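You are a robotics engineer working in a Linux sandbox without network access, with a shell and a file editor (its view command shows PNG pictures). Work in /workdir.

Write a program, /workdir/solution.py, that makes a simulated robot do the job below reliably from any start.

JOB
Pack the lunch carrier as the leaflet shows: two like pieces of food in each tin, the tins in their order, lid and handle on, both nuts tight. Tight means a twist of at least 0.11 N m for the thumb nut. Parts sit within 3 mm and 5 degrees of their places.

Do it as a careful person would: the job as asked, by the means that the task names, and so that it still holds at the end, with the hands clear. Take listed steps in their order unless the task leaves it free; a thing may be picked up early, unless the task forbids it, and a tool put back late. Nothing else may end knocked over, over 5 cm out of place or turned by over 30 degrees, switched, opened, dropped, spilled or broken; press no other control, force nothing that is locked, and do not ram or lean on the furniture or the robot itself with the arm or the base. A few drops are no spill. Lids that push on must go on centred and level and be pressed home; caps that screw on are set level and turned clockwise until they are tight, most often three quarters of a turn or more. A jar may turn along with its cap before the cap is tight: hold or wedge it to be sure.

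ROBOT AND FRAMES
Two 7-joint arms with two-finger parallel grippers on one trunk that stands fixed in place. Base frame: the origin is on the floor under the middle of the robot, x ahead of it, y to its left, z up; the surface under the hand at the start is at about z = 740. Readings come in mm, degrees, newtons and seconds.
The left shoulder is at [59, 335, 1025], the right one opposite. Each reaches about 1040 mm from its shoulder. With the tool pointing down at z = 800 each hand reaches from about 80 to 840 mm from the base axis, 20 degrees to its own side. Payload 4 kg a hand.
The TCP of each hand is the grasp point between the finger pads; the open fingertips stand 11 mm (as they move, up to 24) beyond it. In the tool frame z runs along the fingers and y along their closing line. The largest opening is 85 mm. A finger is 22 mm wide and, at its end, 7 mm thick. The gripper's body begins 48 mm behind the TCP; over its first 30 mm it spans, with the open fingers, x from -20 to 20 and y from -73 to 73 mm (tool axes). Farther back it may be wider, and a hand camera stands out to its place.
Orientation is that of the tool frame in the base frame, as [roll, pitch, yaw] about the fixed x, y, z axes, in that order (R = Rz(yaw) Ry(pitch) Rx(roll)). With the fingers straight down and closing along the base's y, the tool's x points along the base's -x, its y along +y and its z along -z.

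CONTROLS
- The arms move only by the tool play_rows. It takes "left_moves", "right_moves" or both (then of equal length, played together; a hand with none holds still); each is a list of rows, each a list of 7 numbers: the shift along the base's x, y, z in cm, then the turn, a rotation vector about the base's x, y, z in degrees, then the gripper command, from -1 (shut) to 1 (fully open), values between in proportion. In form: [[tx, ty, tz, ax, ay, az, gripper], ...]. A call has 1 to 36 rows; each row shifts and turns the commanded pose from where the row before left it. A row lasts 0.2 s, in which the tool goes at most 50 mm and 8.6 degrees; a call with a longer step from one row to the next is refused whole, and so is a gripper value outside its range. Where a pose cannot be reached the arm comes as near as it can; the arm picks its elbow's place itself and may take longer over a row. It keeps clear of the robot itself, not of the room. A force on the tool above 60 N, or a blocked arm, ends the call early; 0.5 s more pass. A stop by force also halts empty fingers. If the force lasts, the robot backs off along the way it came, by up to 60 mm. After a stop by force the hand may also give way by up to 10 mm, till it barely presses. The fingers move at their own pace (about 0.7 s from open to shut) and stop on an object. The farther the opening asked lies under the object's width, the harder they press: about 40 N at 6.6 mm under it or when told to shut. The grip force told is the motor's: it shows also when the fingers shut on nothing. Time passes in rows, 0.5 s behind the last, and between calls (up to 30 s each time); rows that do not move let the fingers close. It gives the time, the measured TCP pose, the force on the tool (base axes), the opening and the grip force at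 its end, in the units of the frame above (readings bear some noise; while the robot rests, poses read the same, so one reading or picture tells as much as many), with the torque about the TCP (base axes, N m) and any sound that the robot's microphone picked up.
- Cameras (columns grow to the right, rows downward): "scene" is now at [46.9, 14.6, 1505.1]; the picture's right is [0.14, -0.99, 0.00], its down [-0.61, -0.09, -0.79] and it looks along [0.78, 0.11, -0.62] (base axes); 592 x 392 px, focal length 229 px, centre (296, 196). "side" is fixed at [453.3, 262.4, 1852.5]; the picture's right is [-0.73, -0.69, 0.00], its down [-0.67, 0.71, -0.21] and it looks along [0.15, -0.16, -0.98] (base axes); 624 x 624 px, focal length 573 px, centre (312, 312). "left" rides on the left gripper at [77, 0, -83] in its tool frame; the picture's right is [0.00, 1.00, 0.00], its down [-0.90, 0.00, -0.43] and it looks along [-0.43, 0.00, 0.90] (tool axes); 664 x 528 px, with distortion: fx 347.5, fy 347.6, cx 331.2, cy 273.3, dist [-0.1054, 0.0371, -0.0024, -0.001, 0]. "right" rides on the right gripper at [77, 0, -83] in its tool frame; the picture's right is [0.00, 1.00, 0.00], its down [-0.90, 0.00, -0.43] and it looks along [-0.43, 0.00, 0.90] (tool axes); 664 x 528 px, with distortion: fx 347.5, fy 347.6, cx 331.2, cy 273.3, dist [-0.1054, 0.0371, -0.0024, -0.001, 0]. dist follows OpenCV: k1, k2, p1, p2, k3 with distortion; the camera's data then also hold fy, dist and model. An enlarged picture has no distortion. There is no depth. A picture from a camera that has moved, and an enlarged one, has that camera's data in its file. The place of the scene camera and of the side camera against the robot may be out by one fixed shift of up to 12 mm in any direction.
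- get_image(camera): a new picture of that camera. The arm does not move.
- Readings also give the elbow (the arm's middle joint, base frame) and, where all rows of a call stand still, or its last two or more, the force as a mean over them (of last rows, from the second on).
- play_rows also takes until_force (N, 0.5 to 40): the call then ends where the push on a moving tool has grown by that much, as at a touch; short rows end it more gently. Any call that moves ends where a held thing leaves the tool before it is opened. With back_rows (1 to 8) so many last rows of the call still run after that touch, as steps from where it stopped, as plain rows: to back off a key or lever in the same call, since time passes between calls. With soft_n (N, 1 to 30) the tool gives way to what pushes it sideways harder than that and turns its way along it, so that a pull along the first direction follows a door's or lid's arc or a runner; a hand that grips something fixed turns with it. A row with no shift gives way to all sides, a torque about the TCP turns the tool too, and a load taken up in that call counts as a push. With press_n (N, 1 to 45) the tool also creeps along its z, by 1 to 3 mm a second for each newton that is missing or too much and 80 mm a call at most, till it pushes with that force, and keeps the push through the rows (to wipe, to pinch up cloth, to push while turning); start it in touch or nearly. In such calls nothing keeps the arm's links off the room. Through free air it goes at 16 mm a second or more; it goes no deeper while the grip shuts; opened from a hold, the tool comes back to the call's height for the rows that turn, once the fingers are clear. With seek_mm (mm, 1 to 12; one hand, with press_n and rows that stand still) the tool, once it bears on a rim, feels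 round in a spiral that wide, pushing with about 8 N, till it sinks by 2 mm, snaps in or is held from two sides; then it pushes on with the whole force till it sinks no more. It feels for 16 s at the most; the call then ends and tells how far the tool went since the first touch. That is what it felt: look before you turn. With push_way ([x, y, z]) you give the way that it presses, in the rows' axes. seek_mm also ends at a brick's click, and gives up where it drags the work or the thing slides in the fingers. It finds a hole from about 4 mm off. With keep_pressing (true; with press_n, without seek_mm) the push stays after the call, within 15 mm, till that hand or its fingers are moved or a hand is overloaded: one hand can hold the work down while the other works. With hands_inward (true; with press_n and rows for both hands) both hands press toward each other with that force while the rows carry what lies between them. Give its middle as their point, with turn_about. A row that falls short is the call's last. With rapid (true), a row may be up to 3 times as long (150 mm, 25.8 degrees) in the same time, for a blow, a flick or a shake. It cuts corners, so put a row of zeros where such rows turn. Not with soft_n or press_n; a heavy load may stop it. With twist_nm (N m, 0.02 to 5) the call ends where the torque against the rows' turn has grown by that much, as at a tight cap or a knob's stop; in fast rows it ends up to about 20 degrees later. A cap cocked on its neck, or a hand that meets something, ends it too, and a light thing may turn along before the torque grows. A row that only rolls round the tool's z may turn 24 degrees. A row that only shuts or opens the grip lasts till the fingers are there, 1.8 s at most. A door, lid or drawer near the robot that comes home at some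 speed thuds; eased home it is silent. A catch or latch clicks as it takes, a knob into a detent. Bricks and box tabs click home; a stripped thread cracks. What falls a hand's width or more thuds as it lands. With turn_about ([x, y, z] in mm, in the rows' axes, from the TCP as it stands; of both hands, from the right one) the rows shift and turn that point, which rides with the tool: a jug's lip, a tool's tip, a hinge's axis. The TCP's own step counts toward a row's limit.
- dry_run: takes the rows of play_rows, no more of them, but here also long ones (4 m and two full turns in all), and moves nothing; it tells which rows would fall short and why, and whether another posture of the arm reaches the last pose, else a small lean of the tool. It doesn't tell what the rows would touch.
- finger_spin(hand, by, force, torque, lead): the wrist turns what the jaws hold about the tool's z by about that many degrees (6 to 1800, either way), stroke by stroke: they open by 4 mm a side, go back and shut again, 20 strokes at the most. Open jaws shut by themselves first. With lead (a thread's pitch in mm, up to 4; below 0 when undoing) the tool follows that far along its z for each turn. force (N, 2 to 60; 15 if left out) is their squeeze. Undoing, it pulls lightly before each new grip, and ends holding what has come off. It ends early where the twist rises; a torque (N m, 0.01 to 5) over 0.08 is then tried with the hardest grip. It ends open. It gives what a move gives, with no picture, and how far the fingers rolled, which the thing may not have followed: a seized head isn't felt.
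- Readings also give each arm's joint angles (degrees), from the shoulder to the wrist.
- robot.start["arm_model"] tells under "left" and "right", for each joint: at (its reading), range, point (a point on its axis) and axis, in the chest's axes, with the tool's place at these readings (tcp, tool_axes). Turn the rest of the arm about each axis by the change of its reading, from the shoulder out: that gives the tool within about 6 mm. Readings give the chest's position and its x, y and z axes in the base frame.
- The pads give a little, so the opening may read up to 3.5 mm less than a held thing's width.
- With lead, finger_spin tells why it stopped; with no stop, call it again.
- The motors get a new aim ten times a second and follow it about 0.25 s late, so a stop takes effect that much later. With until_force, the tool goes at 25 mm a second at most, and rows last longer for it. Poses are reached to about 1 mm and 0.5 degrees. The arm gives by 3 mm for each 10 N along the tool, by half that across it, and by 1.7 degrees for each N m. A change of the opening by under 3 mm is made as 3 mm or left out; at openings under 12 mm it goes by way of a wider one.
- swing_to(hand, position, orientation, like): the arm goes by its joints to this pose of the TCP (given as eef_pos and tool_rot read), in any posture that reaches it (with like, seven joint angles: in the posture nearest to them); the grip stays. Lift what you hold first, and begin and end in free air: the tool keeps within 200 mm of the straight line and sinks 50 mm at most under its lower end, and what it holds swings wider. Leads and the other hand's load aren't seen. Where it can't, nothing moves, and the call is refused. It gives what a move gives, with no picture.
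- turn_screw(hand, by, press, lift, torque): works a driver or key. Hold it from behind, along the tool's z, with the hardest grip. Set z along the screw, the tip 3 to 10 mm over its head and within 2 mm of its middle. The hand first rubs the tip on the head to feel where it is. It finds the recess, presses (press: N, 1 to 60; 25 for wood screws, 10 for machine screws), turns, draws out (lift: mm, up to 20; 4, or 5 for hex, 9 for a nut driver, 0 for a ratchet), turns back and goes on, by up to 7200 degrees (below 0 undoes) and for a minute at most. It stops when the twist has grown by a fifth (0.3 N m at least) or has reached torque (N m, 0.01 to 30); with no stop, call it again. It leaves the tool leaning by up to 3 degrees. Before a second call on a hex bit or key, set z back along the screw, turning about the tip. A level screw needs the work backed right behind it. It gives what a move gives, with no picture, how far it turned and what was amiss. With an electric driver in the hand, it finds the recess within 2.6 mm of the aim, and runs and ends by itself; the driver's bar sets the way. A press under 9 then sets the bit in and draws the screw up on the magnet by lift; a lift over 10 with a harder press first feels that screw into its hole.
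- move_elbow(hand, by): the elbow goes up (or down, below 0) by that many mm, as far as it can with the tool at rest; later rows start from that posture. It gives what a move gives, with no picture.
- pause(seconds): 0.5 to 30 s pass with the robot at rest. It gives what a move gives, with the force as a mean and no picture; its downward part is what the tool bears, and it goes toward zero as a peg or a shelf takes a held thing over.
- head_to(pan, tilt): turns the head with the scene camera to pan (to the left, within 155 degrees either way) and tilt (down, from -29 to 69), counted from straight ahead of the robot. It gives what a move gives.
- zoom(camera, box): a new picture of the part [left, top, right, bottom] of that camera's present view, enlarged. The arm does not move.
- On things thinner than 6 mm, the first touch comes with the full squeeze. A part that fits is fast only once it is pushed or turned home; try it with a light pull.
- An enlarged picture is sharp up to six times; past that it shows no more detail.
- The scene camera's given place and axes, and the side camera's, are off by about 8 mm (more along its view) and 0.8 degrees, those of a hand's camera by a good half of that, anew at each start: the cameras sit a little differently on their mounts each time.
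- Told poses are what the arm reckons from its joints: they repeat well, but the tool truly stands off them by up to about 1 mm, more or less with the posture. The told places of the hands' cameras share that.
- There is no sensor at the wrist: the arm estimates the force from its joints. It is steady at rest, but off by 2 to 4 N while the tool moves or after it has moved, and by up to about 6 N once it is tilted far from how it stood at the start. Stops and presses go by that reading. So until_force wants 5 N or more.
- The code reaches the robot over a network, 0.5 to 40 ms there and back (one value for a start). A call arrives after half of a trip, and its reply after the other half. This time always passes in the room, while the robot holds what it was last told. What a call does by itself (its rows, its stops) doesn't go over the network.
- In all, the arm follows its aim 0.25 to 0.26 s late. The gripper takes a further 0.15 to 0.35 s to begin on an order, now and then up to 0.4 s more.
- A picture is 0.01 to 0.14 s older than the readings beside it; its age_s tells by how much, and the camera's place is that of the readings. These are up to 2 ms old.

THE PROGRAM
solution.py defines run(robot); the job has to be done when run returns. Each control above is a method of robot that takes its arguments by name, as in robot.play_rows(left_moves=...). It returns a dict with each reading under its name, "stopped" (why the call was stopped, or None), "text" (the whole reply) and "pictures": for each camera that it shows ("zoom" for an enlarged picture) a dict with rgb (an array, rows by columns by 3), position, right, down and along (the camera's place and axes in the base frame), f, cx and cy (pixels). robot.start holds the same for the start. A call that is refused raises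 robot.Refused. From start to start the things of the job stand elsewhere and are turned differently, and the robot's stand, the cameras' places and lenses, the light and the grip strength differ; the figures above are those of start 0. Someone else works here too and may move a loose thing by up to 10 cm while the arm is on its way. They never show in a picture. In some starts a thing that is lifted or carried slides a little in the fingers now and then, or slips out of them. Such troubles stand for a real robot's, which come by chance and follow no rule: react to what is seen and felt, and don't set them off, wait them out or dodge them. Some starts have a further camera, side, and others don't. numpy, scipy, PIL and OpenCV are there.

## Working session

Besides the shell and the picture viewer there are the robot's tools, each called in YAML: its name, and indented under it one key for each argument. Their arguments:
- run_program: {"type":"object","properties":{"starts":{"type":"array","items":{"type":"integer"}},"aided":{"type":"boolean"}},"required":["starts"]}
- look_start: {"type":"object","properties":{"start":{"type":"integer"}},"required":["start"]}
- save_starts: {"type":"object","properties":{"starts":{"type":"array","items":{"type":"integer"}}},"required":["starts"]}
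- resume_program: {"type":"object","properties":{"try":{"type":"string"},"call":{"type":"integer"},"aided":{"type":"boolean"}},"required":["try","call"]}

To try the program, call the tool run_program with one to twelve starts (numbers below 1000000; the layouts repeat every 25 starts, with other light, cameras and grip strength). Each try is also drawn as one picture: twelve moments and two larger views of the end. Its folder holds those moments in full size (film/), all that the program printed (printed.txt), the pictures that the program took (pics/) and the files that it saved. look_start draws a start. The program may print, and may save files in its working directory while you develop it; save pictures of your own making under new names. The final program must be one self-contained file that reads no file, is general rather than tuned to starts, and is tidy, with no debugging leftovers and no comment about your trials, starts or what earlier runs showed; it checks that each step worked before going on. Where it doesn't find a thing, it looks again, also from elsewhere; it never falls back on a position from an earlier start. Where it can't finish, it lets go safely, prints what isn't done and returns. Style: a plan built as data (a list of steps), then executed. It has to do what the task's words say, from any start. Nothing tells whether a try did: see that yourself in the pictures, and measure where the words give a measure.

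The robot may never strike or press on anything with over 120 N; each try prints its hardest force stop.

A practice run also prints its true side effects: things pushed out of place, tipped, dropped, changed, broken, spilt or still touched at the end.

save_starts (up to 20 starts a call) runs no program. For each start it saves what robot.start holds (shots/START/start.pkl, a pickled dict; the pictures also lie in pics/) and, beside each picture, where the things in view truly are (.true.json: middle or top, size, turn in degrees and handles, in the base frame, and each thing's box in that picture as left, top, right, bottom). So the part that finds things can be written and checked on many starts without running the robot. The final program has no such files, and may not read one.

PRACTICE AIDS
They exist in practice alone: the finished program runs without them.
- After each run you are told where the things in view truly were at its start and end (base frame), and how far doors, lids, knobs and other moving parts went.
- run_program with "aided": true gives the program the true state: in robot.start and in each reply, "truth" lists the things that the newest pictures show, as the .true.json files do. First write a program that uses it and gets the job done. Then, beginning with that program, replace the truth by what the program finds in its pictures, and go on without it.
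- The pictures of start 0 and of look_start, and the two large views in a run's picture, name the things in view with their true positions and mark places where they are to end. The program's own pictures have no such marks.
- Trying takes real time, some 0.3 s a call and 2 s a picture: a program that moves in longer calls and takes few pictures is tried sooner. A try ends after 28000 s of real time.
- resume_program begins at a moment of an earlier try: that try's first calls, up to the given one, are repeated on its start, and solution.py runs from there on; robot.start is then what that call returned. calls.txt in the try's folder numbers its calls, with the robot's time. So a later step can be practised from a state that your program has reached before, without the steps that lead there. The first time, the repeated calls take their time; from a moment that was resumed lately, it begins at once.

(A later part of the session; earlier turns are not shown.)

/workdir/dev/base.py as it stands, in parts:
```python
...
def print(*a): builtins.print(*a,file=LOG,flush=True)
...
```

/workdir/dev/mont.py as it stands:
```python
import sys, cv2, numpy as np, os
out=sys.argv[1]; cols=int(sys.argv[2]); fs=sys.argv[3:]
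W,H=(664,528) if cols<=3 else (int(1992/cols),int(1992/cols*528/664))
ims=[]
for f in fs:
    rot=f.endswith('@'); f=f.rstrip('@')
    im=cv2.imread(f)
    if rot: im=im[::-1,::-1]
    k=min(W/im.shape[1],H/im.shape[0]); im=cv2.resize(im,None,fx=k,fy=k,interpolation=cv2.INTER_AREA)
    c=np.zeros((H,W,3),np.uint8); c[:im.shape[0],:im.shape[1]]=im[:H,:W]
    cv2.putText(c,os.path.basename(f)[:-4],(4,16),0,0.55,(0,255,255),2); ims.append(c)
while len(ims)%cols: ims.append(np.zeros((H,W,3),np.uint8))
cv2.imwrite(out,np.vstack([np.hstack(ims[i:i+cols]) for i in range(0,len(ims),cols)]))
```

View /workdir/start0/pics/000_scene.png

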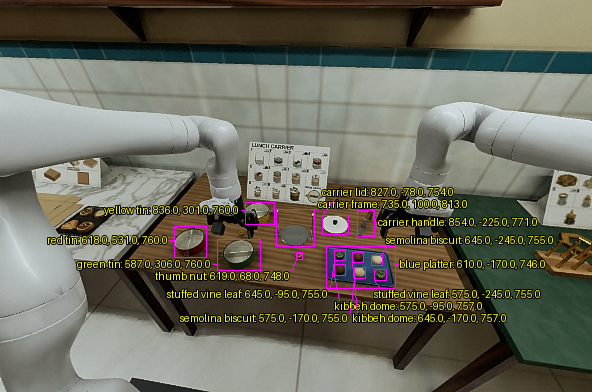

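```bash
cd /workdir/dev; python3 mont.py m1.png 2 ../runs/008_start0/fingz_left_0.png ../runs/008_start0/fingz_left_85.png ../runs/008_start10/fingz_right_0.png ../runs/008_start15/fing_right_85.png; cat summ.txt | cut -c1-260; python3 -c "
import pickle
o=pickle.load(open('../runs/008_start0/fingz_left_0.pkl','rb')); p=o['pictures']['zoom']; print({k:(v if k!='rgb' else v.shape) for k,v in p.items()}); print(o['text'])"
```

```text
== 0 ['scene', 'right', 'left', 'side'] L [484.5, 246.0, 998.5] [180.0, 0.0, 179.9] R [494.8, -224.7, 1047.2] [179.8, 0.1, 180.0] chest [0.1, 0.1, 1024.9] [8.1, 38.1]
     blue platter [610.0, -170.0, 746.0] [250.0, 160.0, 12.0] -90.0 0 [740.0, 752.0]
     carrier frame [735.0, 100.0, 813.0] [168.0, 126.0, 147.0] -90.0 0 [740.0, 886.0]
     carrier handle [854.0, -225.0, 771.0] [175.0, 30.0, 62.0] -28.0 0 [740.0, 802.0]
     carrier lid [827.0, -78.0, 754.0] [120.0, 120.0, 29.0] 79.0 0 [740.0, 769.0]
     green tin [587.0, 306.0, 760.0] [169.0, 121.0, 40.0] -75.0 0 [740.0, 780.0]
     kibbeh dome [575.0, -95.0, 757.0] [43.0, 43.0, 27.0] -90.0 0 [744.0, 771.0]
     kibbeh dome [645.0, -170.0, 757.0] [43.0, 43.0, 27.0] 70.0 0 [744.0, 771.0]
     red tin [618.0, 531.0, 760.0] [169.0, 121.0, 40.0] 19.0 0 [740.0, 780.0]
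     semolina biscuit [575.0, -170.0, 755.0] [43.0, 43.0, 22.0] -50.0 0 [744.0, 766.0]
     semolina biscuit [645.0, -245.0, 755.0] [43.0, 43.0, 22.0] 110.0 0 [744.0, 766.0]
     stuffed vine leaf [575.0, -245.0, 755.0] [43.0, 43.0, 22.0] -10.0 0 [744.0, 765.0]
     stuffed vine leaf [645.0, -95.0, 755.0] [43.0, 43.0, 22.0] 30.0 0 [744.0, 765.0]
     thumb nut [619.0, 68.0, 748.0] [25.0, 25.0, 16.0] -17.0 0 [740.0, 756.0]
     thumb nut [706.0, 338.0, 748.0] [25.0, 25.0, 16.0] -123.0 0 [740.0, 756.0]
     yellow tin [836.0, 301.0, 760.0] [169.0, 121.0, 40.0] -78.0 0 [740.0, 780.0]
== 1 ['scene', 'right', 'left', 'side'] L [509.7, 188.7, 1041.3] [-180.0, 0.0, 179.9] R [516.2, -169.5, 1019.4] [180.0, -0.1, 180.0] chest [-0.0, -0.1, 1024.8] [10.3, 47.0]
     blue platter [592.0, -104.0, 746.0] [250.0, 160.0, 12.0] -92.0 0 [740.0, 752.0]
     carrier frame [721.0, 180.0, 813.0] [168.0, 126.0, 147.0] -61.0 0 [740.0, 886.0]
     carrier handle [848.0, -189.0, 771.0] [175.0, 30.0, 62.0] -164.0 0 [740.0, 802.0]
     carrier lid [849.0, -28.0, 754.0] [120.0, 120.0, 29.0] -88.0 0 [740.0, 769.0]
     green tin [574.0, 401.0, 760.0] [169.0, 121.0, 40.0] -85.0 0 [740.0, 780.0]
     kibbeh dome [560.0, -28.0, 757.0] [43.0, 43.0, 27.0] -92.0 0 [744.0, 771.0]
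     kibbeh dome [627.0, -105.0, 757.0] [43.0, 43.0, 27.0] 68.0 0 [744.0, 771.0]
     red tin [690.0, 658.0, 760.0] [169.0, 121.0, 40.0] -162.0 0 [740.0, 780.0]
     semolina biscuit [557.0, -103.0, 755.0] [43.0, 43.0, 22.0] -52.0 0 [744.0, 766.0]
     semolina biscuit [625.0, -180.0, 755.0] [43.0, 43.0, 22.0] 108.0 0 [744.0, 766.0]
     stuffed vine leaf [555.0, -178.0, 755.0] [43.0, 43.0, 22.0] -12.0 0 [744.0, 765.0]
     stuffed vine leaf [629.0, -30.0, 755.0] [43.0, 43.0, 22.0] 28.0 0 [744.0, 765.0]
     thumb nut [556.0, 171.0, 748.0] [25.0, 25.0, 16.0] 121.0 0 [740.0, 756.0]
     thumb nut [576.0, 101.0, 748.0] [25.0, 25.0, 16.0] -66.0 0 [740.0, 756.0]
     yellow tin [747.0, 434.0, 760.0] [169.0, 121.0, 40.0] -108.0 0 [740.0, 780.0]
== 2 ['scene', 'right', 'left', 'side'] L [435.9, 146.7, 1046.2] [180.0, 0.0, -180.0] R [470.5, -272.0, 1042.6] [180.0, 0.0, 180.0] chest [-0.1, 0.0, 1024.8] [11.4, 50.4]
     blue platter [559.0, -174.0, 746.0] [250.0, 160.0, 12.0] -102.0 0 [740.0, 752.0]
     carrier frame [661.0, 85.0, 813.0] [168.0, 126.0, 147.0] -94.0 0 [740.0, 886.0]
     carrier handle [775.0, -271.0, 771.0] [175.0, 30.0, 62.0] -10.0 0 [740.0, 802.0]
     carrier lid [760.0, -94.0, 754.0] [120.0, 120.0, 29.0] -104.0 0 [740.0, 769.0]
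     green tin [562.0, 278.0, 760.0] [169.0, 121.0, 40.0] -92.0 0 [740.0, 780.0]
     kibbeh dome [541.0, -94.0, 757.0] [43.0, 43.0, 27.0] -102.0 0 [744.0, 771.0]
     kibbeh dome [593.0, -182.0, 757.0] [43.0, 43.0, 27.0] 58.0 0 [744.0, 771.0]
     red tin [741.0, 512.0, 760.0] [169.0, 121.0, 40.0] -111.0 0 [740.0, 780.0]
     semolina biscuit [525.0, -167.0, 755.0] [43.0, 43.0, 22.0] -62.0 0 [744.0, 766.0]
     semolina biscuit [577.0, -255.0, 755.0] [43.0, 43.0, 22.0] 98.0 0 [744.0, 766.0]
     stuffed vine leaf [509.0, -240.0, 755.0] [43.0, 43.0, 22.0] -22.0 0 [744.0, 765.0]
     stuffed vine leaf [609.0, -108.0, 755.0] [43.0, 43.0, 22.0] 18.0 0 [744.0, 765.0]
     thumb nut [519.0, 126.0, 748.0] [25.0, 25.0, 16.0] 8.0 0 [740.0, 756.0]
     thumb nut [553.0, 64.0, 748.0] [25.0, 25.0, 16.0] -42.0 0 [740.0, 756.0]
     yellow tin [771.0, 290.0, 760.0] [169.0, 121.0, 40.0] -110.0 0 [740.0, 780.0]
== 3 ['scene', 'right', 'left', 'side'] L [499.6, 213.7, 1048.0] [180.0, 0.0, -180.0] R [425.3, -175.7, 1077.3] [-180.0, 0.1, 179.9] chest [-0.1, 0.1, 1024.8] [7.8, 47.0]
     blue platter [629.0, -60.0, 746.0] [250.0, 160.0, 12.0] -79.0 0 [740.0, 752.0]
     carrier frame [779.0, 191.0, 813.0] [168.0, 126.0, 147.0] -168.0 0 [740.0, 886.0]
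     carrier handle [625.0, -253.0, 771.0] [175.0, 30.0, 62.0] 169.0 0 [740.0, 802.0]
     carrier lid [841.0, 2.0, 754.0] [120.0, 120.0, 29.0] -145.0 0 [740.0, 769.0]
     green tin [580.0, 438.0, 760.0] [169.0, 121.0, 40.0] -86.0 0 [740.0, 780.0]
     kibbeh dome [581.0, 7.0, 757.0] [43.0, 43.0, 27.0] -79.0 0 [744.0, 771.0]
     kibbeh dome [663.0, -54.0, 757.0] [43.0, 43.0, 27.0] 81.0 0 [744.0, 771.0]
     red tin [709.0, 641.0, 760.0] [169.0, 121.0, 40.0] 149.0 0 [740.0, 780.0]
     semolina biscuit [594.0, -67.0, 755.0] [43.0, 43.0, 22.0] -39.0 0 [744.0, 766.0]
     semolina biscuit [677.0, -128.0, 755.0] [43.0, 43.0, 22.0] 121.0 0 [744.0, 766.0]
     stuffed vine leaf [608.0, -140.0, 755.0] [43.0, 43.0, 22.0] 1.0 0 [744.0, 765.0]
     stuffed vine leaf [649.0, 20.0, 755.0] [43.0, 43.0, 22.0] 41.0 0 [744.0, 765.0]
     thumb nut [595.0, 263.0, 748.0] [25.0, 25.0, 16.0] -7.0 0 [740.0, 756.0]
     thumb nut [619.0, 134.0, 748.0] [25.0, 25.0, 16.0] 92.0 0 [740.0, 756.0]
     yellow tin [788.0, 422.0, 760.0] [169.0, 121.0, 40.0] -88.0 0 [740.0, 780.0]
== 4 ['scene', 'right', 'left', 'side'] L [465.4, 280.6, 1077.7] [-179.7, -0.1, -180.0] R [452.2, -83.3, 1047.2] [-180.0, 0.0, 180.0] chest [-0.1, 0.0, 1024.9] [12.5, 48.2]
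     blue platter [549.0, -22.0, 746.0] [250.0, 160.0, 12.0] -94.0 0 [740.0, 752.0]
     carrier frame [697.0, 290.0, 813.0] [168.0, 126.0, 147.0] 109.0 0 [740.0, 886.0]
     carrier handle [727.0, -173.0, 771.0] [175.0, 30.0, 62.0] -135.0 0 [740.0, 802.0]
     carrier lid [786.0, 40.0, 754.0] [120.0, 120.0, 29.0] -98.0 0 [740.0, 769.0]
     green tin [530.0, 391.0, 760.0] [169.0, 121.0, 40.0] 92.0 0 [740.0, 780.0]
     kibbeh dome [519.0, 55.0, 757.0] [43.0, 43.0, 27.0] -94.0 0 [744.0, 771.0]
     kibbeh dome [584.0, -25.0, 757.0] [43.0, 43.0, 27.0] 66.0 0 [744.0, 771.0]
     red tin [639.0, 697.0, 760.0] [169.0, 121.0, 40.0] -154.0 0 [740.0, 780.0]
     semolina biscuit [514.0, -20.0, 755.0] [43.0, 43.0, 22.0] -54.0 0 [744.0, 766.0]
     semolina biscuit [580.0, -99.0, 755.0] [43.0, 43.0, 22.0] 106.0 0 [744.0, 766.0]
     stuffed vine leaf [510.0, -95.0, 755.0] [43.0, 43.0, 22.0] -14.0 0 [744.0, 765.0]
     stuffed vine leaf [589.0, 50.0, 755.0] [43.0, 43.0, 22.0] 26.0 0 [744.0, 765.0]
     thumb nut [557.0, 179.0, 748.0] [25.0, 25.0, 16.0] -47.0 0 [740.0, 756.0]
     thumb nut [836.0, 186.0, 748.0] [25.0, 25.0, 16.0] 142.0 0 [740.0, 756.0]
     yellow tin [712.0, 499.0, 760.0] [169.0, 121.0, 40.0] -174.0 0 [740.0, 780.0]
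== 5 ['scene', 'right', 'left', 'side'] L [470.5, 272.4, 1024.0] [180.0, 0.0, -179.9] R [517.6, -165.6, 1043.0] [180.0, 0.0, 180.0] chest [-0.0, 0.1, 1024.9] [11.5, 49.9]
     blue platter [597.0, -101.0, 746.0] [250.0, 160.0, 12.0] -84.0 0 [740.0, 752.0]
     carrier frame [734.0, 169.0, 813.0] [168.0, 126.0, 147.0] -8.0 0 [740.0, 886.0]
     carrier handle [639.0, -301.0, 771.0] [175.0, 30.0, 62.0] 9.0 0 [740.0, 802.0]
     carrier lid [783.0, -51.0, 754.0] [120.0, 120.0, 29.0] 165.0 0 [740.0, 769.0]
     green tin [600.0, 350.0, 760.0] [169.0, 121.0, 40.0] -87.0 0 [740.0, 780.0]
     kibbeh dome [554.0, -30.0, 757.0] [43.0, 43.0, 27.0] -84.0 0 [744.0, 771.0]
     kibbeh dome [632.0, -97.0, 757.0] [43.0, 43.0, 27.0] 76.0 0 [744.0, 771.0]
     red tin [694.0, 558.0, 760.0] [169.0, 121.0, 40.0] 95.0 0 [740.0, 780.0]
     semolina biscuit [562.0, -104.0, 755.0] [43.0, 43.0, 22.0] -44.0 0 [744.0, 766.0]
     semolina biscuit [639.0, -172.0, 755.0] [43.0, 43.0, 22.0] 116.0 0 [744.0, 766.0]
     stuffed vine leaf [569.0, -179.0, 755.0] [43.0, 43.0, 22.0] -4.0 0 [744.0, 765.0]
     stuffed vine leaf [624.0, -23.0, 755.0] [43.0, 43.0, 22.0] 36.0 0 [744.0, 765.0]
     thumb nut [577.0, 521.0, 748.0] [25.0, 25.0, 16.0] -161.0 0 [740.0, 756.0]
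     thumb nut [738.0, -161.0, 748.0] [25.0, 25.0, 16.0] -42.0 0 [740.0, 756.0]
     yellow tin [775.0, 353.0, 760.0] [169.0, 121.0, 40.0] -80.0 0 [740.0, 780.0]
== 6 ['scene', 'right', 'left', 'side'] L [529.7, 335.8, 1014.5] [-180.0, 0.1, -180.0] R [497.5, -219.2, 1057.3] [180.0, 0.3, -180.0] chest [0.1, 0.1, 1024.7] [16.7, 47.3]
     blue platter [610.0, -70.0, 746.0] [250.0, 160.0, 12.0] -90.0 0 [740.0, 752.0]
     carrier frame [717.0, 183.0, 813.0] [168.0, 126.0, 147.0] 157.0 0 [740.0, 886.0]
     carrier handle [860.0, -161.0, 771.0] [175.0, 30.0, 62.0] -144.0 0 [740.0, 802.0]
     carrier lid [816.0, -12.0, 754.0] [120.0, 120.0, 29.0] -100.0 0 [740.0, 769.0]
     green tin [621.0, 417.0, 760.0] [169.0, 121.0, 40.0] -77.0 0 [740.0, 780.0]
     kibbeh dome [575.0, 5.0, 757.0] [43.0, 43.0, 27.0] -90.0 0 [744.0, 771.0]
     kibbeh dome [645.0, -70.0, 757.0] [43.0, 43.0, 27.0] 70.0 0 [744.0, 771.0]
     red tin [686.0, 676.0, 760.0] [169.0, 121.0, 40.0] -135.0 0 [740.0, 780.0]
     semolina biscuit [575.0, -70.0, 755.0] [43.0, 43.0, 22.0] -50.0 0 [744.0, 766.0]
     semolina biscuit [645.0, -145.0, 755.0] [43.0, 43.0, 22.0] 110.0 0 [744.0, 766.0]
     stuffed vine leaf [575.0, -145.0, 755.0] [43.0, 43.0, 22.0] -10.0 0 [744.0, 765.0]
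     stuffed vine leaf [645.0, 5.0, 755.0] [43.0, 43.0, 22.0] 30.0 0 [744.0, 765.0]
     thumb nut [536.0, 155.0, 748.0] [25.0, 25.0, 16.0] -39.0 0 [740.0, 756.0]
     thumb nut [566.0, 99.0, 748.0] [25.0, 25.0, 16.0] 45.0 0 [740.0, 756.0]
     yellow tin [788.0, 417.0, 760.0] [169.0, 121.0, 40.0] -83.0 0 [740.0, 780.0]
== 7 ['scene', 'right', 'left', 'side'] L [524.2, 143.7, 1002.5] [180.0, 0.1, -179.9] R [479.4, -256.1, 1002.6] [180.0, 0.0, -179.9] chest [-0.0, 0.2, 1024.7] [7.3, 50.8]
     blue platter [545.0, -167.0, 746.0] [250.0, 160.0, 12.0] -96.0 0 [740.0, 752.0]
     carrier frame [626.0, 124.0, 813.0] [168.0, 126.0, 147.0] -178.0 0 [740.0, 886.0]
     carrier handle [780.0, -308.0, 771.0] [175.0, 30.0, 62.0] 50.0 0 [740.0, 802.0]
     carrier lid [726.0, -34.0, 754.0] [120.0, 120.0, 29.0] -171.0 0 [740.0, 769.0]
     green tin [559.0, 377.0, 760.0] [169.0, 121.0, 40.0] 2.0 0 [740.0, 780.0]
     kibbeh dome [518.0, -88.0, 757.0] [43.0, 43.0, 27.0] -96.0 0 [744.0, 771.0]
     kibbeh dome [580.0, -171.0, 757.0] [43.0, 43.0, 27.0] 64.0 0 [744.0, 771.0]
     red tin [750.0, 505.0, 760.0] [169.0, 121.0, 40.0] -89.0 0 [740.0, 780.0]
     semolina biscuit [510.0, -163.0, 755.0] [43.0, 43.0, 22.0] -56.0 0 [744.0, 766.0]
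     semolina biscuit [571.0, -245.0, 755.0] [43.0, 43.0, 22.0] 104.0 0 [744.0, 766.0]
     stuffed vine leaf [502.0, -238.0, 755.0] [43.0, 43.0, 22.0] -16.0 0 [744.0, 765.0]
     stuffed vine leaf [588.0, -96.0, 755.0] [43.0, 43.0, 22.0] 24.0 0 [744.0, 765.0]
     thumb nut [494.0, 49.0, 748.0] [25.0, 25.0, 16.0] -84.0 0 [740.0, 756.0]
     thumb nut [797.0, 135.0, 748.0] [25.0, 25.0, 16.0] 59.0 0 [740.0, 756.0]
     yellow tin [735.0, 294.0, 760.0] [169.0, 121.0, 40.0] -94.0 0 [740.0, 780.0]
== 8 ['scene', 'right', 'left', 'side'] L [509.6, 278.3, 1039.3] [-179.8, 0.1, -180.0] R [436.9, -143.3, 1060.3] [-180.0, 0.0, 180.0] chest [-0.0, -0.1, 1024.7] [13.1, 50.2]
     blue platter [568.0, -74.0, 746.0] [250.0, 160.0, 12.0] -90.0 0 [740.0, 752.0]
     carrier frame [672.0, 164.0, 813.0] [168.0, 126.0, 147.0] -89.0 0 [740.0, 886.0]
     carrier handle [646.0, -315.0, 771.0] [175.0, 30.0, 62.0] -22.0 0 [740.0, 802.0]
     carrier lid [760.0, -42.0, 754.0] [120.0, 120.0, 29.0] -81.0 0 [740.0, 769.0]
     green tin [530.0, 364.0, 760.0] [169.0, 121.0, 40.0] -95.0 0 [740.0, 780.0]
     kibbeh dome [533.0, 1.0, 757.0] [43.0, 43.0, 27.0] -90.0 0 [744.0, 771.0]
     kibbeh dome [603.0, -74.0, 757.0] [43.0, 43.0, 27.0] 70.0 0 [744.0, 771.0]
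     red tin [618.0, 594.0, 760.0] [169.0, 121.0, 40.0] -130.0 0 [740.0, 780.0]
     semolina biscuit [533.0, -74.0, 755.0] [43.0, 43.0, 22.0] -50.0 0 [744.0, 766.0]
     semolina biscuit [603.0, -149.0, 755.0] [43.0, 43.0, 22.0] 110.0 0 [744.0, 766.0]
     stuffed vine leaf [533.0, -149.0, 755.0] [43.0, 43.0, 22.0] -10.0 0 [744.0, 765.0]
     stuffed vine leaf [603.0, 1.0, 755.0] [43.0, 43.0, 22.0] 30.0 0 [744.0, 765.0]
     thumb nut [550.0, 203.0, 748.0] [25.0, 25.0, 16.0] 38.0 0 [740.0, 756.0]
     thumb nut [784.0, 157.0, 748.0] [25.0, 25.0, 16.0] 97.0 0 [740.0, 756.0]
     yellow tin [730.0, 371.0, 760.0] [169.0, 121.0, 40.0] -95.0 0 [740.0, 780.0]
== 9 ['scene', 'right', 'left', 'side'] L [460.3, 289.0, 1087.4] [-180.0, 0.1, -180.0] R [507.1, -195.2, 1042.9] [-180.0, 0.0, -179.9] chest [0.0, 0.0, 1024.9] [27.8, 42.4]
     blue platter [548.0, -75.0, 746.0] [250.0, 160.0, 12.0] -86.0 0 [740.0, 752.0]
     carrier frame [683.0, 192.0, 813.0] [168.0, 126.0, 147.0] -87.0 0 [740.0, 886.0]
     carrier handle [813.0, -185.0, 771.0] [175.0, 30.0, 62.0] -167.0 0 [740.0, 802.0]
     carrier lid [773.0, -6.0, 754.0] [120.0, 120.0, 29.0] -41.0 0 [740.0, 769.0]
     green tin [504.0, 419.0, 760.0] [169.0, 121.0, 40.0] 89.0 0 [740.0, 780.0]
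     kibbeh dome [508.0, -2.0, 757.0] [43.0, 43.0, 27.0] -86.0 0 [744.0, 771.0]
     kibbeh dome [583.0, -72.0, 757.0] [43.0, 43.0, 27.0] 74.0 0 [744.0, 771.0]
     red tin [688.0, 624.0, 760.0] [169.0, 121.0, 40.0] 128.0 0 [740.0, 780.0]
     semolina biscuit [513.0, -77.0, 755.0] [43.0, 43.0, 22.0] -46.0 0 [744.0, 766.0]
     semolina biscuit [588.0, -147.0, 755.0] [43.0, 43.0, 22.0] 114.0 0 [744.0, 766.0]
     stuffed vine leaf [519.0, -152.0, 755.0] [43.0, 43.0, 22.0] -6.0 0 [744.0, 765.0]
     stuffed vine leaf [578.0, 3.0, 755.0] [43.0, 43.0, 22.0] 34.0 0 [744.0, 765.0]
     thumb nut [521.0, 197.0, 748.0] [25.0, 25.0, 16.0] -43.0 0 [740.0, 756.0]
     thumb nut [821.0, 240.0, 748.0] [25.0, 25.0, 16.0] -16.0 0 [740.0, 756.0]
     yellow tin [693.0, 411.0, 760.0] [169.0, 121.0, 40.0] -89.0 0 [740.0, 780.0]
== 10 ['scene', 'right', 'left', 'side'] L [496.8, 219.6, 1058.0] [180.0, 0.0, -180.0] R [428.6, -165.3, 1058.8] [-180.0, 0.0, 180.0] chest [0.0, 0.1, 1024.6] [5.1, 49.2]
     blue platter [555.0, -79.0, 746.0] [250.0, 160.0, 12.0] -101.0 0 [740.0, 752.0]
     carrier frame [752.0, 165.0, 813.0] [168.0, 126.0, 147.0] -3.0 0 [740.0, 886.0]
     carrier handle [750.0, -301.0, 771.0] [175.0, 30.0, 62.0] 79.0 0 [740.0, 802.0]
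     carrier lid [749.0, -66.0, 754.0] [120.0, 120.0, 29.0] -95.0 0 [740.0, 769.0]
     green tin [547.0, 361.0, 760.0] [169.0, 121.0, 40.0] -84.0 0 [740.0, 780.0]
     kibbeh dome [535.0, 1.0, 757.0] [43.0, 43.0, 27.0] -101.0 0 [744.0, 771.0]
     kibbeh dome [589.0, -86.0, 757.0] [43.0, 43.0, 27.0] 59.0 0 [744.0, 771.0]
     red tin [753.0, 555.0, 760.0] [169.0, 121.0, 40.0] 98.0 0 [740.0, 780.0]
< truncated lines 170-234 >
...2.0] -47.0 0 [744.0, 766.0]
     semolina biscuit [623.0, -232.0, 755.0] [43.0, 43.0, 22.0] 113.0 0 [744.0, 766.0]
     stuffed vine leaf [553.0, -236.0, 755.0] [43.0, 43.0, 22.0] -7.0 0 [744.0, 765.0]
     stuffed vine leaf [614.0, -82.0, 755.0] [43.0, 43.0, 22.0] 33.0 0 [744.0, 765.0]
     thumb nut [516.0, 23.0, 748.0] [25.0, 25.0, 16.0] 31.0 0 [740.0, 756.0]
     thumb nut [584.0, 176.0, 748.0] [25.0, 25.0, 16.0] 14.0 0 [740.0, 756.0]
     yellow tin [788.0, 356.0, 760.0] [169.0, 121.0, 40.0] -96.0 0 [740.0, 780.0]
== 15 ['scene', 'right', 'left', 'side'] L [550.0, 301.9, 994.6] [180.0, 0.1, -180.0] R [499.1, -214.5, 1051.9] [179.9, 0.0, -179.9] chest [0.2, -0.2, 1024.9] [5.8, 44.4]
     blue platter [557.0, -91.0, 746.0] [250.0, 160.0, 12.0] -97.0 0 [740.0, 752.0]
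     carrier frame [685.0, 150.0, 813.0] [168.0, 126.0, 147.0] -90.0 0 [740.0, 886.0]
     carrier handle [731.0, -344.0, 771.0] [175.0, 30.0, 62.0] 127.0 0 [740.0, 802.0]
     carrier lid [777.0, -71.0, 754.0] [120.0, 120.0, 29.0] 94.0 0 [740.0, 769.0]
     green tin [535.0, 357.0, 760.0] [169.0, 121.0, 40.0] -88.0 0 [740.0, 780.0]
     kibbeh dome [531.0, -12.0, 757.0] [43.0, 43.0, 27.0] -97.0 0 [744.0, 771.0]
     kibbeh dome [592.0, -95.0, 757.0] [43.0, 43.0, 27.0] 63.0 0 [744.0, 771.0]
     red tin [628.0, 585.0, 760.0] [169.0, 121.0, 40.0] 78.0 0 [740.0, 780.0]
     semolina biscuit [523.0, -86.0, 755.0] [43.0, 43.0, 22.0] -57.0 0 [744.0, 766.0]
     semolina biscuit [584.0, -169.0, 755.0] [43.0, 43.0, 22.0] 103.0 0 [744.0, 766.0]
     stuffed vine leaf [514.0, -161.0, 755.0] [43.0, 43.0, 22.0] -17.0 0 [744.0, 765.0]
     stuffed vine leaf [601.0, -20.0, 755.0] [43.0, 43.0, 22.0] 23.0 0 [744.0, 765.0]
     thumb nut [549.0, 161.0, 748.0] [25.0, 25.0, 16.0] 15.0 0 [740.0, 756.0]
     thumb nut [814.0, 53.0, 748.0] [25.0, 25.0, 16.0] 170.0 0 [740.0, 756.0]
     yellow tin [751.0, 378.0, 760.0] [169.0, 121.0, 40.0] -102.0 0 [740.0, 780.0]
== 16 ['scene', 'right', 'left', 'side'] L [427.0, 171.3, 1058.6] [180.0, 0.1, 180.0] R [493.1, -226.9, 1027.1] [180.0, 0.0, -179.8] chest [0.0, -0.2, 1024.8] [7.0, 38.4]
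     blue platter [562.0, -103.0, 746.0] [250.0, 160.0, 12.0] -91.0 0 [740.0, 752.0]
     carrier frame [760.0, 182.0, 813.0] [168.0, 126.0, 147.0] 80.0 0 [740.0, 886.0]
     carrier handle [594.0, -315.0, 771.0] [175.0, 30.0, 62.0] 31.0 0 [740.0, 802.0]
     carrier lid [723.0, -100.0, 754.0] [120.0, 120.0, 29.0] 177.0 0 [740.0, 769.0]
     green tin [593.0, 332.0, 760.0] [169.0, 121.0, 40.0] -97.0 0 [740.0, 780.0]
     kibbeh dome [528.0, -28.0, 757.0] [43.0, 43.0, 27.0] -91.0 0 [744.0, 771.0]
     kibbeh dome [597.0, -104.0, 757.0] [43.0, 43.0, 27.0] 69.0 0 [744.0, 771.0]
     red tin [556.0, 572.0, 760.0] [169.0, 121.0, 40.0] 63.0 0 [740.0, 780.0]
     semolina biscuit [527.0, -103.0, 755.0] [43.0, 43.0, 22.0] -51.0 0 [744.0, 766.0]
     semolina biscuit [596.0, -179.0, 755.0] [43.0, 43.0, 22.0] 109.0 0 [744.0, 766.0]
     stuffed vine leaf [526.0, -178.0, 755.0] [43.0, 43.0, 22.0] -11.0 0 [744.0, 765.0]
     stuffed vine leaf [598.0, -29.0, 755.0] [43.0, 43.0, 22.0] 29.0 0 [744.0, 765.0]
     thumb nut [637.0, 90.0, 748.0] [25.0, 25.0, 16.0] -62.0 0 [740.0, 756.0]
     thumb nut [877.0, 181.0, 748.0] [25.0, 25.0, 16.0] 91.0 0 [740.0, 756.0]
     yellow tin [794.0, 429.0, 760.0] [169.0, 121.0, 40.0] -24.0 0 [740.0, 780.0]
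== 17 ['scene', 'right', 'left', 'side'] L [492.2, 230.9, 989.4] [-180.0, 0.0, 179.9] R [518.0, -163.9, 1000.0] [-180.0, 0.0, 180.0] chest [0.0, -0.0, 1024.7] [8.7, 49.8]
     blue platter [591.0, -90.0, 746.0] [250.0, 160.0, 12.0] -95.0 0 [740.0, 752.0]
     carrier frame [690.0, 190.0, 813.0] [168.0, 126.0, 147.0] 176.0 0 [740.0, 886.0]
     carrier handle [675.0, -271.0, 771.0] [175.0, 30.0, 62.0] 7.0 0 [740.0, 802.0]
     carrier lid [804.0, -8.0, 754.0] [120.0, 120.0, 29.0] 9.0 0 [740.0, 769.0]
     green tin [611.0, 449.0, 760.0] [169.0, 121.0, 40.0] -94.0 0 [740.0, 780.0]
     kibbeh dome [562.0, -12.0, 757.0] [43.0, 43.0, 27.0] -95.0 0 [744.0, 771.0]
     kibbeh dome [626.0, -93.0, 757.0] [43.0, 43.0, 27.0] 65.0 0 [744.0, 771.0]
     red tin [797.0, 691.0, 760.0] [169.0, 121.0, 40.0] -157.0 0 [740.0, 780.0]
     semolina biscuit [556.0, -87.0, 755.0] [43.0, 43.0, 22.0] -55.0 0 [744.0, 766.0]
     semolina biscuit [620.0, -168.0, 755.0] [43.0, 43.0, 22.0] 105.0 0 [744.0, 766.0]
     stuffed vine leaf [550.0, -162.0, 755.0] [43.0, 43.0, 22.0] -15.0 0 [744.0, 765.0]
     stuffed vine leaf [632.0, -18.0, 755.0] [43.0, 43.0, 22.0] 25.0 0 [744.0, 765.0]
     thumb nut [645.0, 301.0, 748.0] [25.0, 25.0, 16.0] -166.0 0 [740.0, 756.0]
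     thumb nut [711.0, 307.0, 748.0] [25.0, 25.0, 16.0] -99.0 0 [740.0, 756.0]
     yellow tin [825.0, 392.0, 760.0] [169.0, 121.0, 40.0] -89.0 0 [740.0, 780.0]
== 18 ['scene', 'right', 'left', 'side'] L [535.9, 88.8, 998.9] [-180.0, 0.0, 180.0] R [480.3, -255.2, 1011.7] [180.0, 0.0, 180.0] chest [0.0, -0.2, 1024.6] [2.6, 39.9]
     blue platter [612.0, -250.0, 746.0] [250.0, 160.0, 12.0] -80.0 0 [740.0, 752.0]
     carrier frame [695.0, 33.0, 813.0] [168.0, 126.0, 147.0] -78.0 0 [740.0, 886.0]
     carrier handle [889.0, -325.0, 771.0] [175.0, 30.0, 62.0] -25.0 0 [740.0, 802.0]
     carrier lid [887.0, -40.0, 754.0] [120.0, 120.0, 29.0] -88.0 0 [740.0, 769.0]
     green tin [591.0, 265.0, 760.0] [169.0, 121.0, 40.0] -90.0 0 [740.0, 780.0]
     kibbeh dome [564.0, -183.0, 757.0] [43.0, 43.0, 27.0] -80.0 0 [744.0, 771.0]
     kibbeh dome [646.0, -244.0, 757.0] [43.0, 43.0, 27.0] 80.0 0 [744.0, 771.0]
     red tin [657.0, 490.0, 760.0] [169.0, 121.0, 40.0] 70.0 0 [740.0, 780.0]
     semolina biscuit [577.0, -257.0, 755.0] [43.0, 43.0, 22.0] -40.0 0 [744.0, 766.0]
     semolina biscuit [660.0, -318.0, 755.0] [43.0, 43.0, 22.0] 120.0 0 [744.0, 766.0]
     stuffed vine leaf [591.0, -330.0, 755.0] [43.0, 43.0, 22.0] 0.0 0 [744.0, 765.0]
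     stuffed vine leaf [633.0, -170.0, 755.0] [43.0, 43.0, 22.0] 40.0 0 [744.0, 765.0]
     thumb nut [537.0, 137.0, 748.0] [25.0, 25.0, 16.0] -74.0 0 [740.0, 756.0]
     thumb nut [538.0, 63.0, 748.0] [25.0, 25.0, 16.0] 99.0 0 [740.0, 756.0]
     yellow tin [841.0, 279.0, 760.0] [169.0, 121.0, 40.0] -85.0 0 [740.0, 780.0]
== 19 ['scene', 'right', 'left', 'side'] L [473.1, 267.9, 1032.4] [-180.0, 0.0, -180.0] R [518.0, -164.6, 1002.1] [180.0, 0.0, 180.0] chest [-0.2, 0.1, 1025.0] [10.8, 48.8]
     blue platter [551.0, -8.0, 746.0] [250.0, 160.0, 12.0] -88.0 0 [740.0, 752.0]
     carrier frame [712.0, 221.0, 813.0] [168.0, 126.0, 147.0] 177.0 0 [740.0, 886.0]
     carrier handle [750.0, -209.0, 771.0] [175.0, 30.0, 62.0] 53.0 0 [740.0, 802.0]
     carrier lid [753.0, -14.0, 754.0] [120.0, 120.0, 29.0] -87.0 0 [740.0, 769.0]
     green tin [540.0, 354.0, 760.0] [169.0, 121.0, 40.0] -88.0 0 [740.0, 780.0]
     kibbeh dome [513.0, 66.0, 757.0] [43.0, 43.0, 27.0] -88.0 0 [744.0, 771.0]
     kibbeh dome [586.0, -6.0, 757.0] [43.0, 43.0, 27.0] 72.0 0 [744.0, 771.0]
     red tin [668.0, 656.0, 760.0] [169.0, 121.0, 40.0] -104.0 0 [740.0, 780.0]
     semolina biscuit [516.0, -9.0, 755.0] [43.0, 43.0, 22.0] -48.0 0 [744.0, 766.0]
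     semolina biscuit [589.0, -81.0, 755.0] [43.0, 43.0, 22.0] 112.0 0 [744.0, 766.0]
     stuffed vine leaf [519.0, -84.0, 755.0] [43.0, 43.0, 22.0] -8.0 0 [744.0, 765.0]
     stuffed vine leaf [583.0, 69.0, 755.0] [43.0, 43.0, 22.0] 32.0 0 [744.0, 765.0]
     thumb nut [592.0, 205.0, 748.0] [25.0, 25.0, 16.0] -14.0 0 [740.0, 756.0]
     thumb nut [661.0, 376.0, 748.0] [25.0, 25.0, 16.0] 29.0 0 [740.0, 756.0]
     yellow tin [784.0, 397.0, 760.0] [169.0, 121.0, 40.0] -100.0 0 [740.0, 780.0]
== 20 ['scene', 'right', 'left', 'side'] L [415.0, 197.8, 1083.2] [180.0, 0.0, -180.0] R [502.2, -206.6, 1009.5] [-180.0, 0.0, -180.0] chest [-0.0, 0.1, 1024.8] [18.0, 51.4]
     blue platter [560.0, -151.0, 746.0] [250.0, 160.0, 12.0] -87.0 0 [740.0, 752.0]
     carrier frame [565.0, 177.0, 813.0] [168.0, 126.0, 147.0] -153.0 0 [740.0, 886.0]
     carrier handle [808.0, -207.0, 771.0] [175.0, 30.0, 62.0] 13.0 0 [740.0, 802.0]
     carrier lid [764.0, 45.0, 754.0] [120.0, 120.0, 29.0] -102.0 0 [740.0, 769.0]
     green tin [521.0, 417.0, 760.0] [169.0, 121.0, 40.0] 69.0 0 [740.0, 780.0]
     kibbeh dome [521.0, -78.0, 757.0] [43.0, 43.0, 27.0] -87.0 0 [744.0, 771.0]
     kibbeh dome [595.0, -148.0, 757.0] [43.0, 43.0, 27.0] 73.0 0 [744.0, 771.0]
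     red tin [802.0, 617.0, 760.0] [169.0, 121.0, 40.0] -29.0 0 [740.0, 780.0]
     semolina biscuit [525.0, -153.0, 755.0] [43.0, 43.0, 22.0] -47.0 0 [744.0, 766.0]
     semolina biscuit [599.0, -223.0, 755.0] [43.0, 43.0, 22.0] 113.0 0 [744.0, 766.0]
     stuffed vine leaf [530.0, -227.0, 755.0] [43.0, 43.0, 22.0] -7.0 0 [744.0, 765.0]
     stuffed vine leaf [590.0, -74.0, 755.0] [43.0, 43.0, 22.0] 33.0 0 [744.0, 765.0]
     thumb nut [707.0, 315.0, 748.0] [25.0, 25.0, 16.0] -36.0 0 [740.0, 756.0]
     thumb nut [737.0, 227.0, 748.0] [25.0, 25.0, 16.0] 30.0 0 [740.0, 756.0]
     yellow tin [737.0, 433.0, 760.0] [169.0, 121.0, 40.0] 9.0 0 [740.0, 780.0]
== 21 ['scene', 'right', 'left', 'side'] L [513.2, 177.4, 1017.6] [180.0, 0.0, 179.9] R [514.3, -176.1, 1040.9] [180.0, 0.1, 179.9] chest [0.0, -0.0, 1024.8] [15.4, 49.9]
     blue platter [587.0, -160.0, 746.0] [250.0, 160.0, 12.0] -92.0 0 [740.0, 752.0]
     carrier frame [699.0, 155.0, 813.0] [168.0, 126.0, 147.0] 5.0 0 [740.0, 886.0]
     carrier handle [816.0, -245.0, 771.0] [175.0, 30.0, 62.0] -39.0 0 [740.0, 802.0]
     carrier lid [873.0, -16.0, 754.0] [120.0, 120.0, 29.0] 92.0 0 [740.0, 769.0]
     green tin [595.0, 334.0, 760.0] [169.0, 121.0, 40.0] -96.0 0 [740.0, 780.0]
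     kibbeh dome [554.0, -84.0, 757.0] [43.0, 43.0, 27.0] -92.0 0 [744.0, 771.0]
     kibbeh dome [622.0, -161.0, 757.0] [43.0, 43.0, 27.0] 68.0 0 [744.0, 771.0]
     red tin [656.0, 607.0, 760.0] [169.0, 121.0, 40.0] 76.0 0 [740.0, 780.0]
     semolina biscuit [552.0, -159.0, 755.0] [43.0, 43.0, 22.0] -52.0 0 [744.0, 766.0]
     semolina biscuit [619.0, -236.0, 755.0] [43.0, 43.0, 22.0] 108.0 0 [744.0, 766.0]
     stuffed vine leaf [549.0, -234.0, 755.0] [43.0, 43.0, 22.0] -12.0 0 [744.0, 765.0]
     stuffed vine leaf [624.0, -86.0, 755.0] [43.0, 43.0, 22.0] 28.0 0 [744.0, 765.0]
     thumb nut [763.0, 291.0, 748.0] [25.0, 25.0, 16.0] 132.0 0 [740.0, 756.0]
     thumb nut [829.0, 304.0, 748.0] [25.0, 25.0, 16.0] -175.0 0 [740.0, 756.0]
     yellow tin [873.0, 468.0, 760.0] [169.0, 121.0, 40.0] 11.0 0 [740.0, 780.0]
== 22 ['scene', 'right', 'left', 'side'] L [510.9, 187.9, 1023.1] [-179.9, 0.1, -179.8] R [484.3, -246.6, 1025.0] [-180.0, 0.0, 179.9] chest [0.1, -0.0, 1024.7] [2.2, 48.5]
     blue platter [556.0, -119.0, 746.0] [250.0, 160.0, 12.0] -99.0 0 [740.0, 752.0]
     carrier frame [758.0, 146.0, 813.0] [168.0, 126.0, 147.0] -46.0 0 [740.0, 886.0]
     carrier handle [719.0, -257.0, 771.0] [175.0, 30.0, 62.0] 79.0 0 [740.0, 802.0]
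     carrier lid [747.0, -71.0, 754.0] [120.0, 120.0, 29.0] -80.0 0 [740.0, 769.0]
     green tin [531.0, 307.0, 760.0] [169.0, 121.0, 40.0] 84.0 0 [740.0, 780.0]
     kibbeh dome [533.0, -40.0, 757.0] [43.0, 43.0, 27.0] -99.0 0 [744.0, 771.0]
     kibbeh dome [591.0, -124.0, 757.0] [43.0, 43.0, 27.0] 61.0 0 [744.0, 771.0]
     red tin [750.0, 609.0, 760.0] [169.0, 121.0, 40.0] 95.0 0 [740.0, 780.0]
     semolina biscuit [521.0, -114.0, 755.0] [43.0, 43.0, 22.0] -59.0 0 [744.0, 766.0]
     semolina biscuit [579.0, -199.0, 755.0] [43.0, 43.0, 22.0] 101.0 0 [744.0, 766.0]
     stuffed vine leaf [510.0, -188.0, 755.0] [43.0, 43.0, 22.0] -19.0 0 [744.0, 765.0]
     stuffed vine leaf [602.0, -50.0, 755.0] [43.0, 43.0, 22.0] 21.0 0 [744.0, 765.0]
     thumb nut [556.0, 79.0, 748.0] [25.0, 25.0, 16.0] 2.0 0 [740.0, 756.0]
     thumb nut [582.0, 179.0, 748.0] [25.0, 25.0, 16.0] 64.0 0 [740.0, 756.0]
     yellow tin [766.0, 377.0, 760.0] [169.0, 121.0, 40.0] -1.0 0 [740.0, 780.0]
== 23 ['scene', 'right', 'left', 'side'] L [447.0, 108.7, 1077.1] [180.0, 0.0, 180.0] R [486.8, -241.6, 1045.0] [179.9, 0.1, 179.8] chest [-0.0, 0.1, 1024.8] [12.2, 48.6]
     blue platter [569.0, -216.0, 746.0] [250.0, 160.0, 12.0] -88.0 0 [740.0, 752.0]
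     carrier frame [722.0, 94.0, 813.0] [168.0, 126.0, 147.0] 176.0 0 [740.0, 886.0]
     carrier handle [834.0, -275.0, 771.0] [175.0, 30.0, 62.0] -78.0 0 [740.0, 802.0]
     carrier lid [754.0, -102.0, 754.0] [120.0, 120.0, 29.0] -99.0 0 [740.0, 769.0]
     green tin [558.0, 308.0, 760.0] [169.0, 121.0, 40.0] -32.0 0 [740.0, 780.0]
     kibbeh dome [531.0, -142.0, 757.0] [43.0, 43.0, 27.0] -88.0 0 [744.0, 771.0]
     kibbeh dome [604.0, -214.0, 757.0] [43.0, 43.0, 27.0] 72.0 0 [744.0, 771.0]
     red tin [610.0, 551.0, 760.0] [169.0, 121.0, 40.0] 5.0 0 [740.0, 780.0]
     semolina biscuit [534.0, -217.0, 755.0] [43.0, 43.0, 22.0] -48.0 0 [744.0, 766.0]
     semolina biscuit [606.0, -289.0, 755.0] [43.0, 43.0, 22.0] 112.0 0 [744.0, 766.0]
     stuffed vine leaf [536.0, -292.0, 755.0] [43.0, 43.0, 22.0] -8.0 0 [744.0, 765.0]
     stuffed vine leaf [601.0, -139.0, 755.0] [43.0, 43.0, 22.0] 32.0 0 [744.0, 765.0]
     thumb nut [529.0, 87.0, 748.0] [25.0, 25.0, 16.0] 61.0 0 [740.0, 756.0]
     thumb nut [868.0, -25.0, 748.0] [25.0, 25.0, 16.0] -6.0 0 [740.0, 756.0]
     yellow tin [790.0, 279.0, 760.0] [169.0, 121.0, 40.0] 89.0 0 [740.0, 780.0]
== 24 ['scene', 'right', 'left', 'side'] L [514.2, 176.2, 1020.0] [-180.0, 0.0, 180.0] R [505.3, -200.2, 1019.4] [-180.0, 0.1, -179.9] chest [0.1, -0.0, 1024.9] [8.1, 45.9]
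     blue platter [607.0, -144.0, 746.0] [250.0, 160.0, 12.0] -88.0 0 [740.0, 752.0]
     carrier frame [732.0, 99.0, 813.0] [168.0, 126.0, 147.0] -84.0 0 [740.0, 886.0]
     carrier handle [877.0, -253.0, 771.0] [175.0, 30.0, 62.0] -13.0 0 [740.0, 802.0]
     carrier lid [799.0, -108.0, 754.0] [120.0, 120.0, 29.0] 29.0 0 [740.0, 769.0]
     green tin [641.0, 306.0, 760.0] [169.0, 121.0, 40.0] -74.0 0 [740.0, 780.0]
     kibbeh dome [570.0, -71.0, 757.0] [43.0, 43.0, 27.0] -88.0 0 [744.0, 771.0]
     kibbeh dome [642.0, -143.0, 757.0] [43.0, 43.0, 27.0] 72.0 0 [744.0, 771.0]
     red tin [738.0, 573.0, 760.0] [169.0, 121.0, 40.0] 28.0 0 [740.0, 780.0]
     semolina biscuit [572.0, -146.0, 755.0] [43.0, 43.0, 22.0] -48.0 0 [744.0, 766.0]
     semolina biscuit [644.0, -218.0, 755.0] [43.0, 43.0, 22.0] 112.0 0 [744.0, 766.0]
     stuffed vine leaf [574.0, -221.0, 755.0] [43.0, 43.0, 22.0] -8.0 0 [744.0, 765.0]
     stuffed vine leaf [640.0, -68.0, 755.0] [43.0, 43.0, 22.0] 32.0 0 [744.0, 765.0]
     thumb nut [550.0, 83.0, 748.0] [25.0, 25.0, 16.0] 152.0 0 [740.0, 756.0]
     thumb nut [624.0, 82.0, 748.0] [25.0, 25.0, 16.0] -102.0 0 [740.0, 756.0]
     yellow tin [810.0, 347.0, 760.0] [169.0, 121.0, 40.0] -97.0 0 [740.0, 780.0]
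{'position': array([ 654.3,  329.6, 1089.9]), 'right': array([ 4.2e-03, -1.0e+00,  5.0e-04]), 'down': array([-0.986 , -0.0042, -0.1667]), 'along': array([ 1.667e-01,  1.000e-04, -9.860e-01]), 'f': 390.8, 'cx': 329.7, 'cy': 191.2, 'age_s': 0.089, 'rgb': (524, 664, 3)}
1.12 times; it has an f, cx and cy of its own
```

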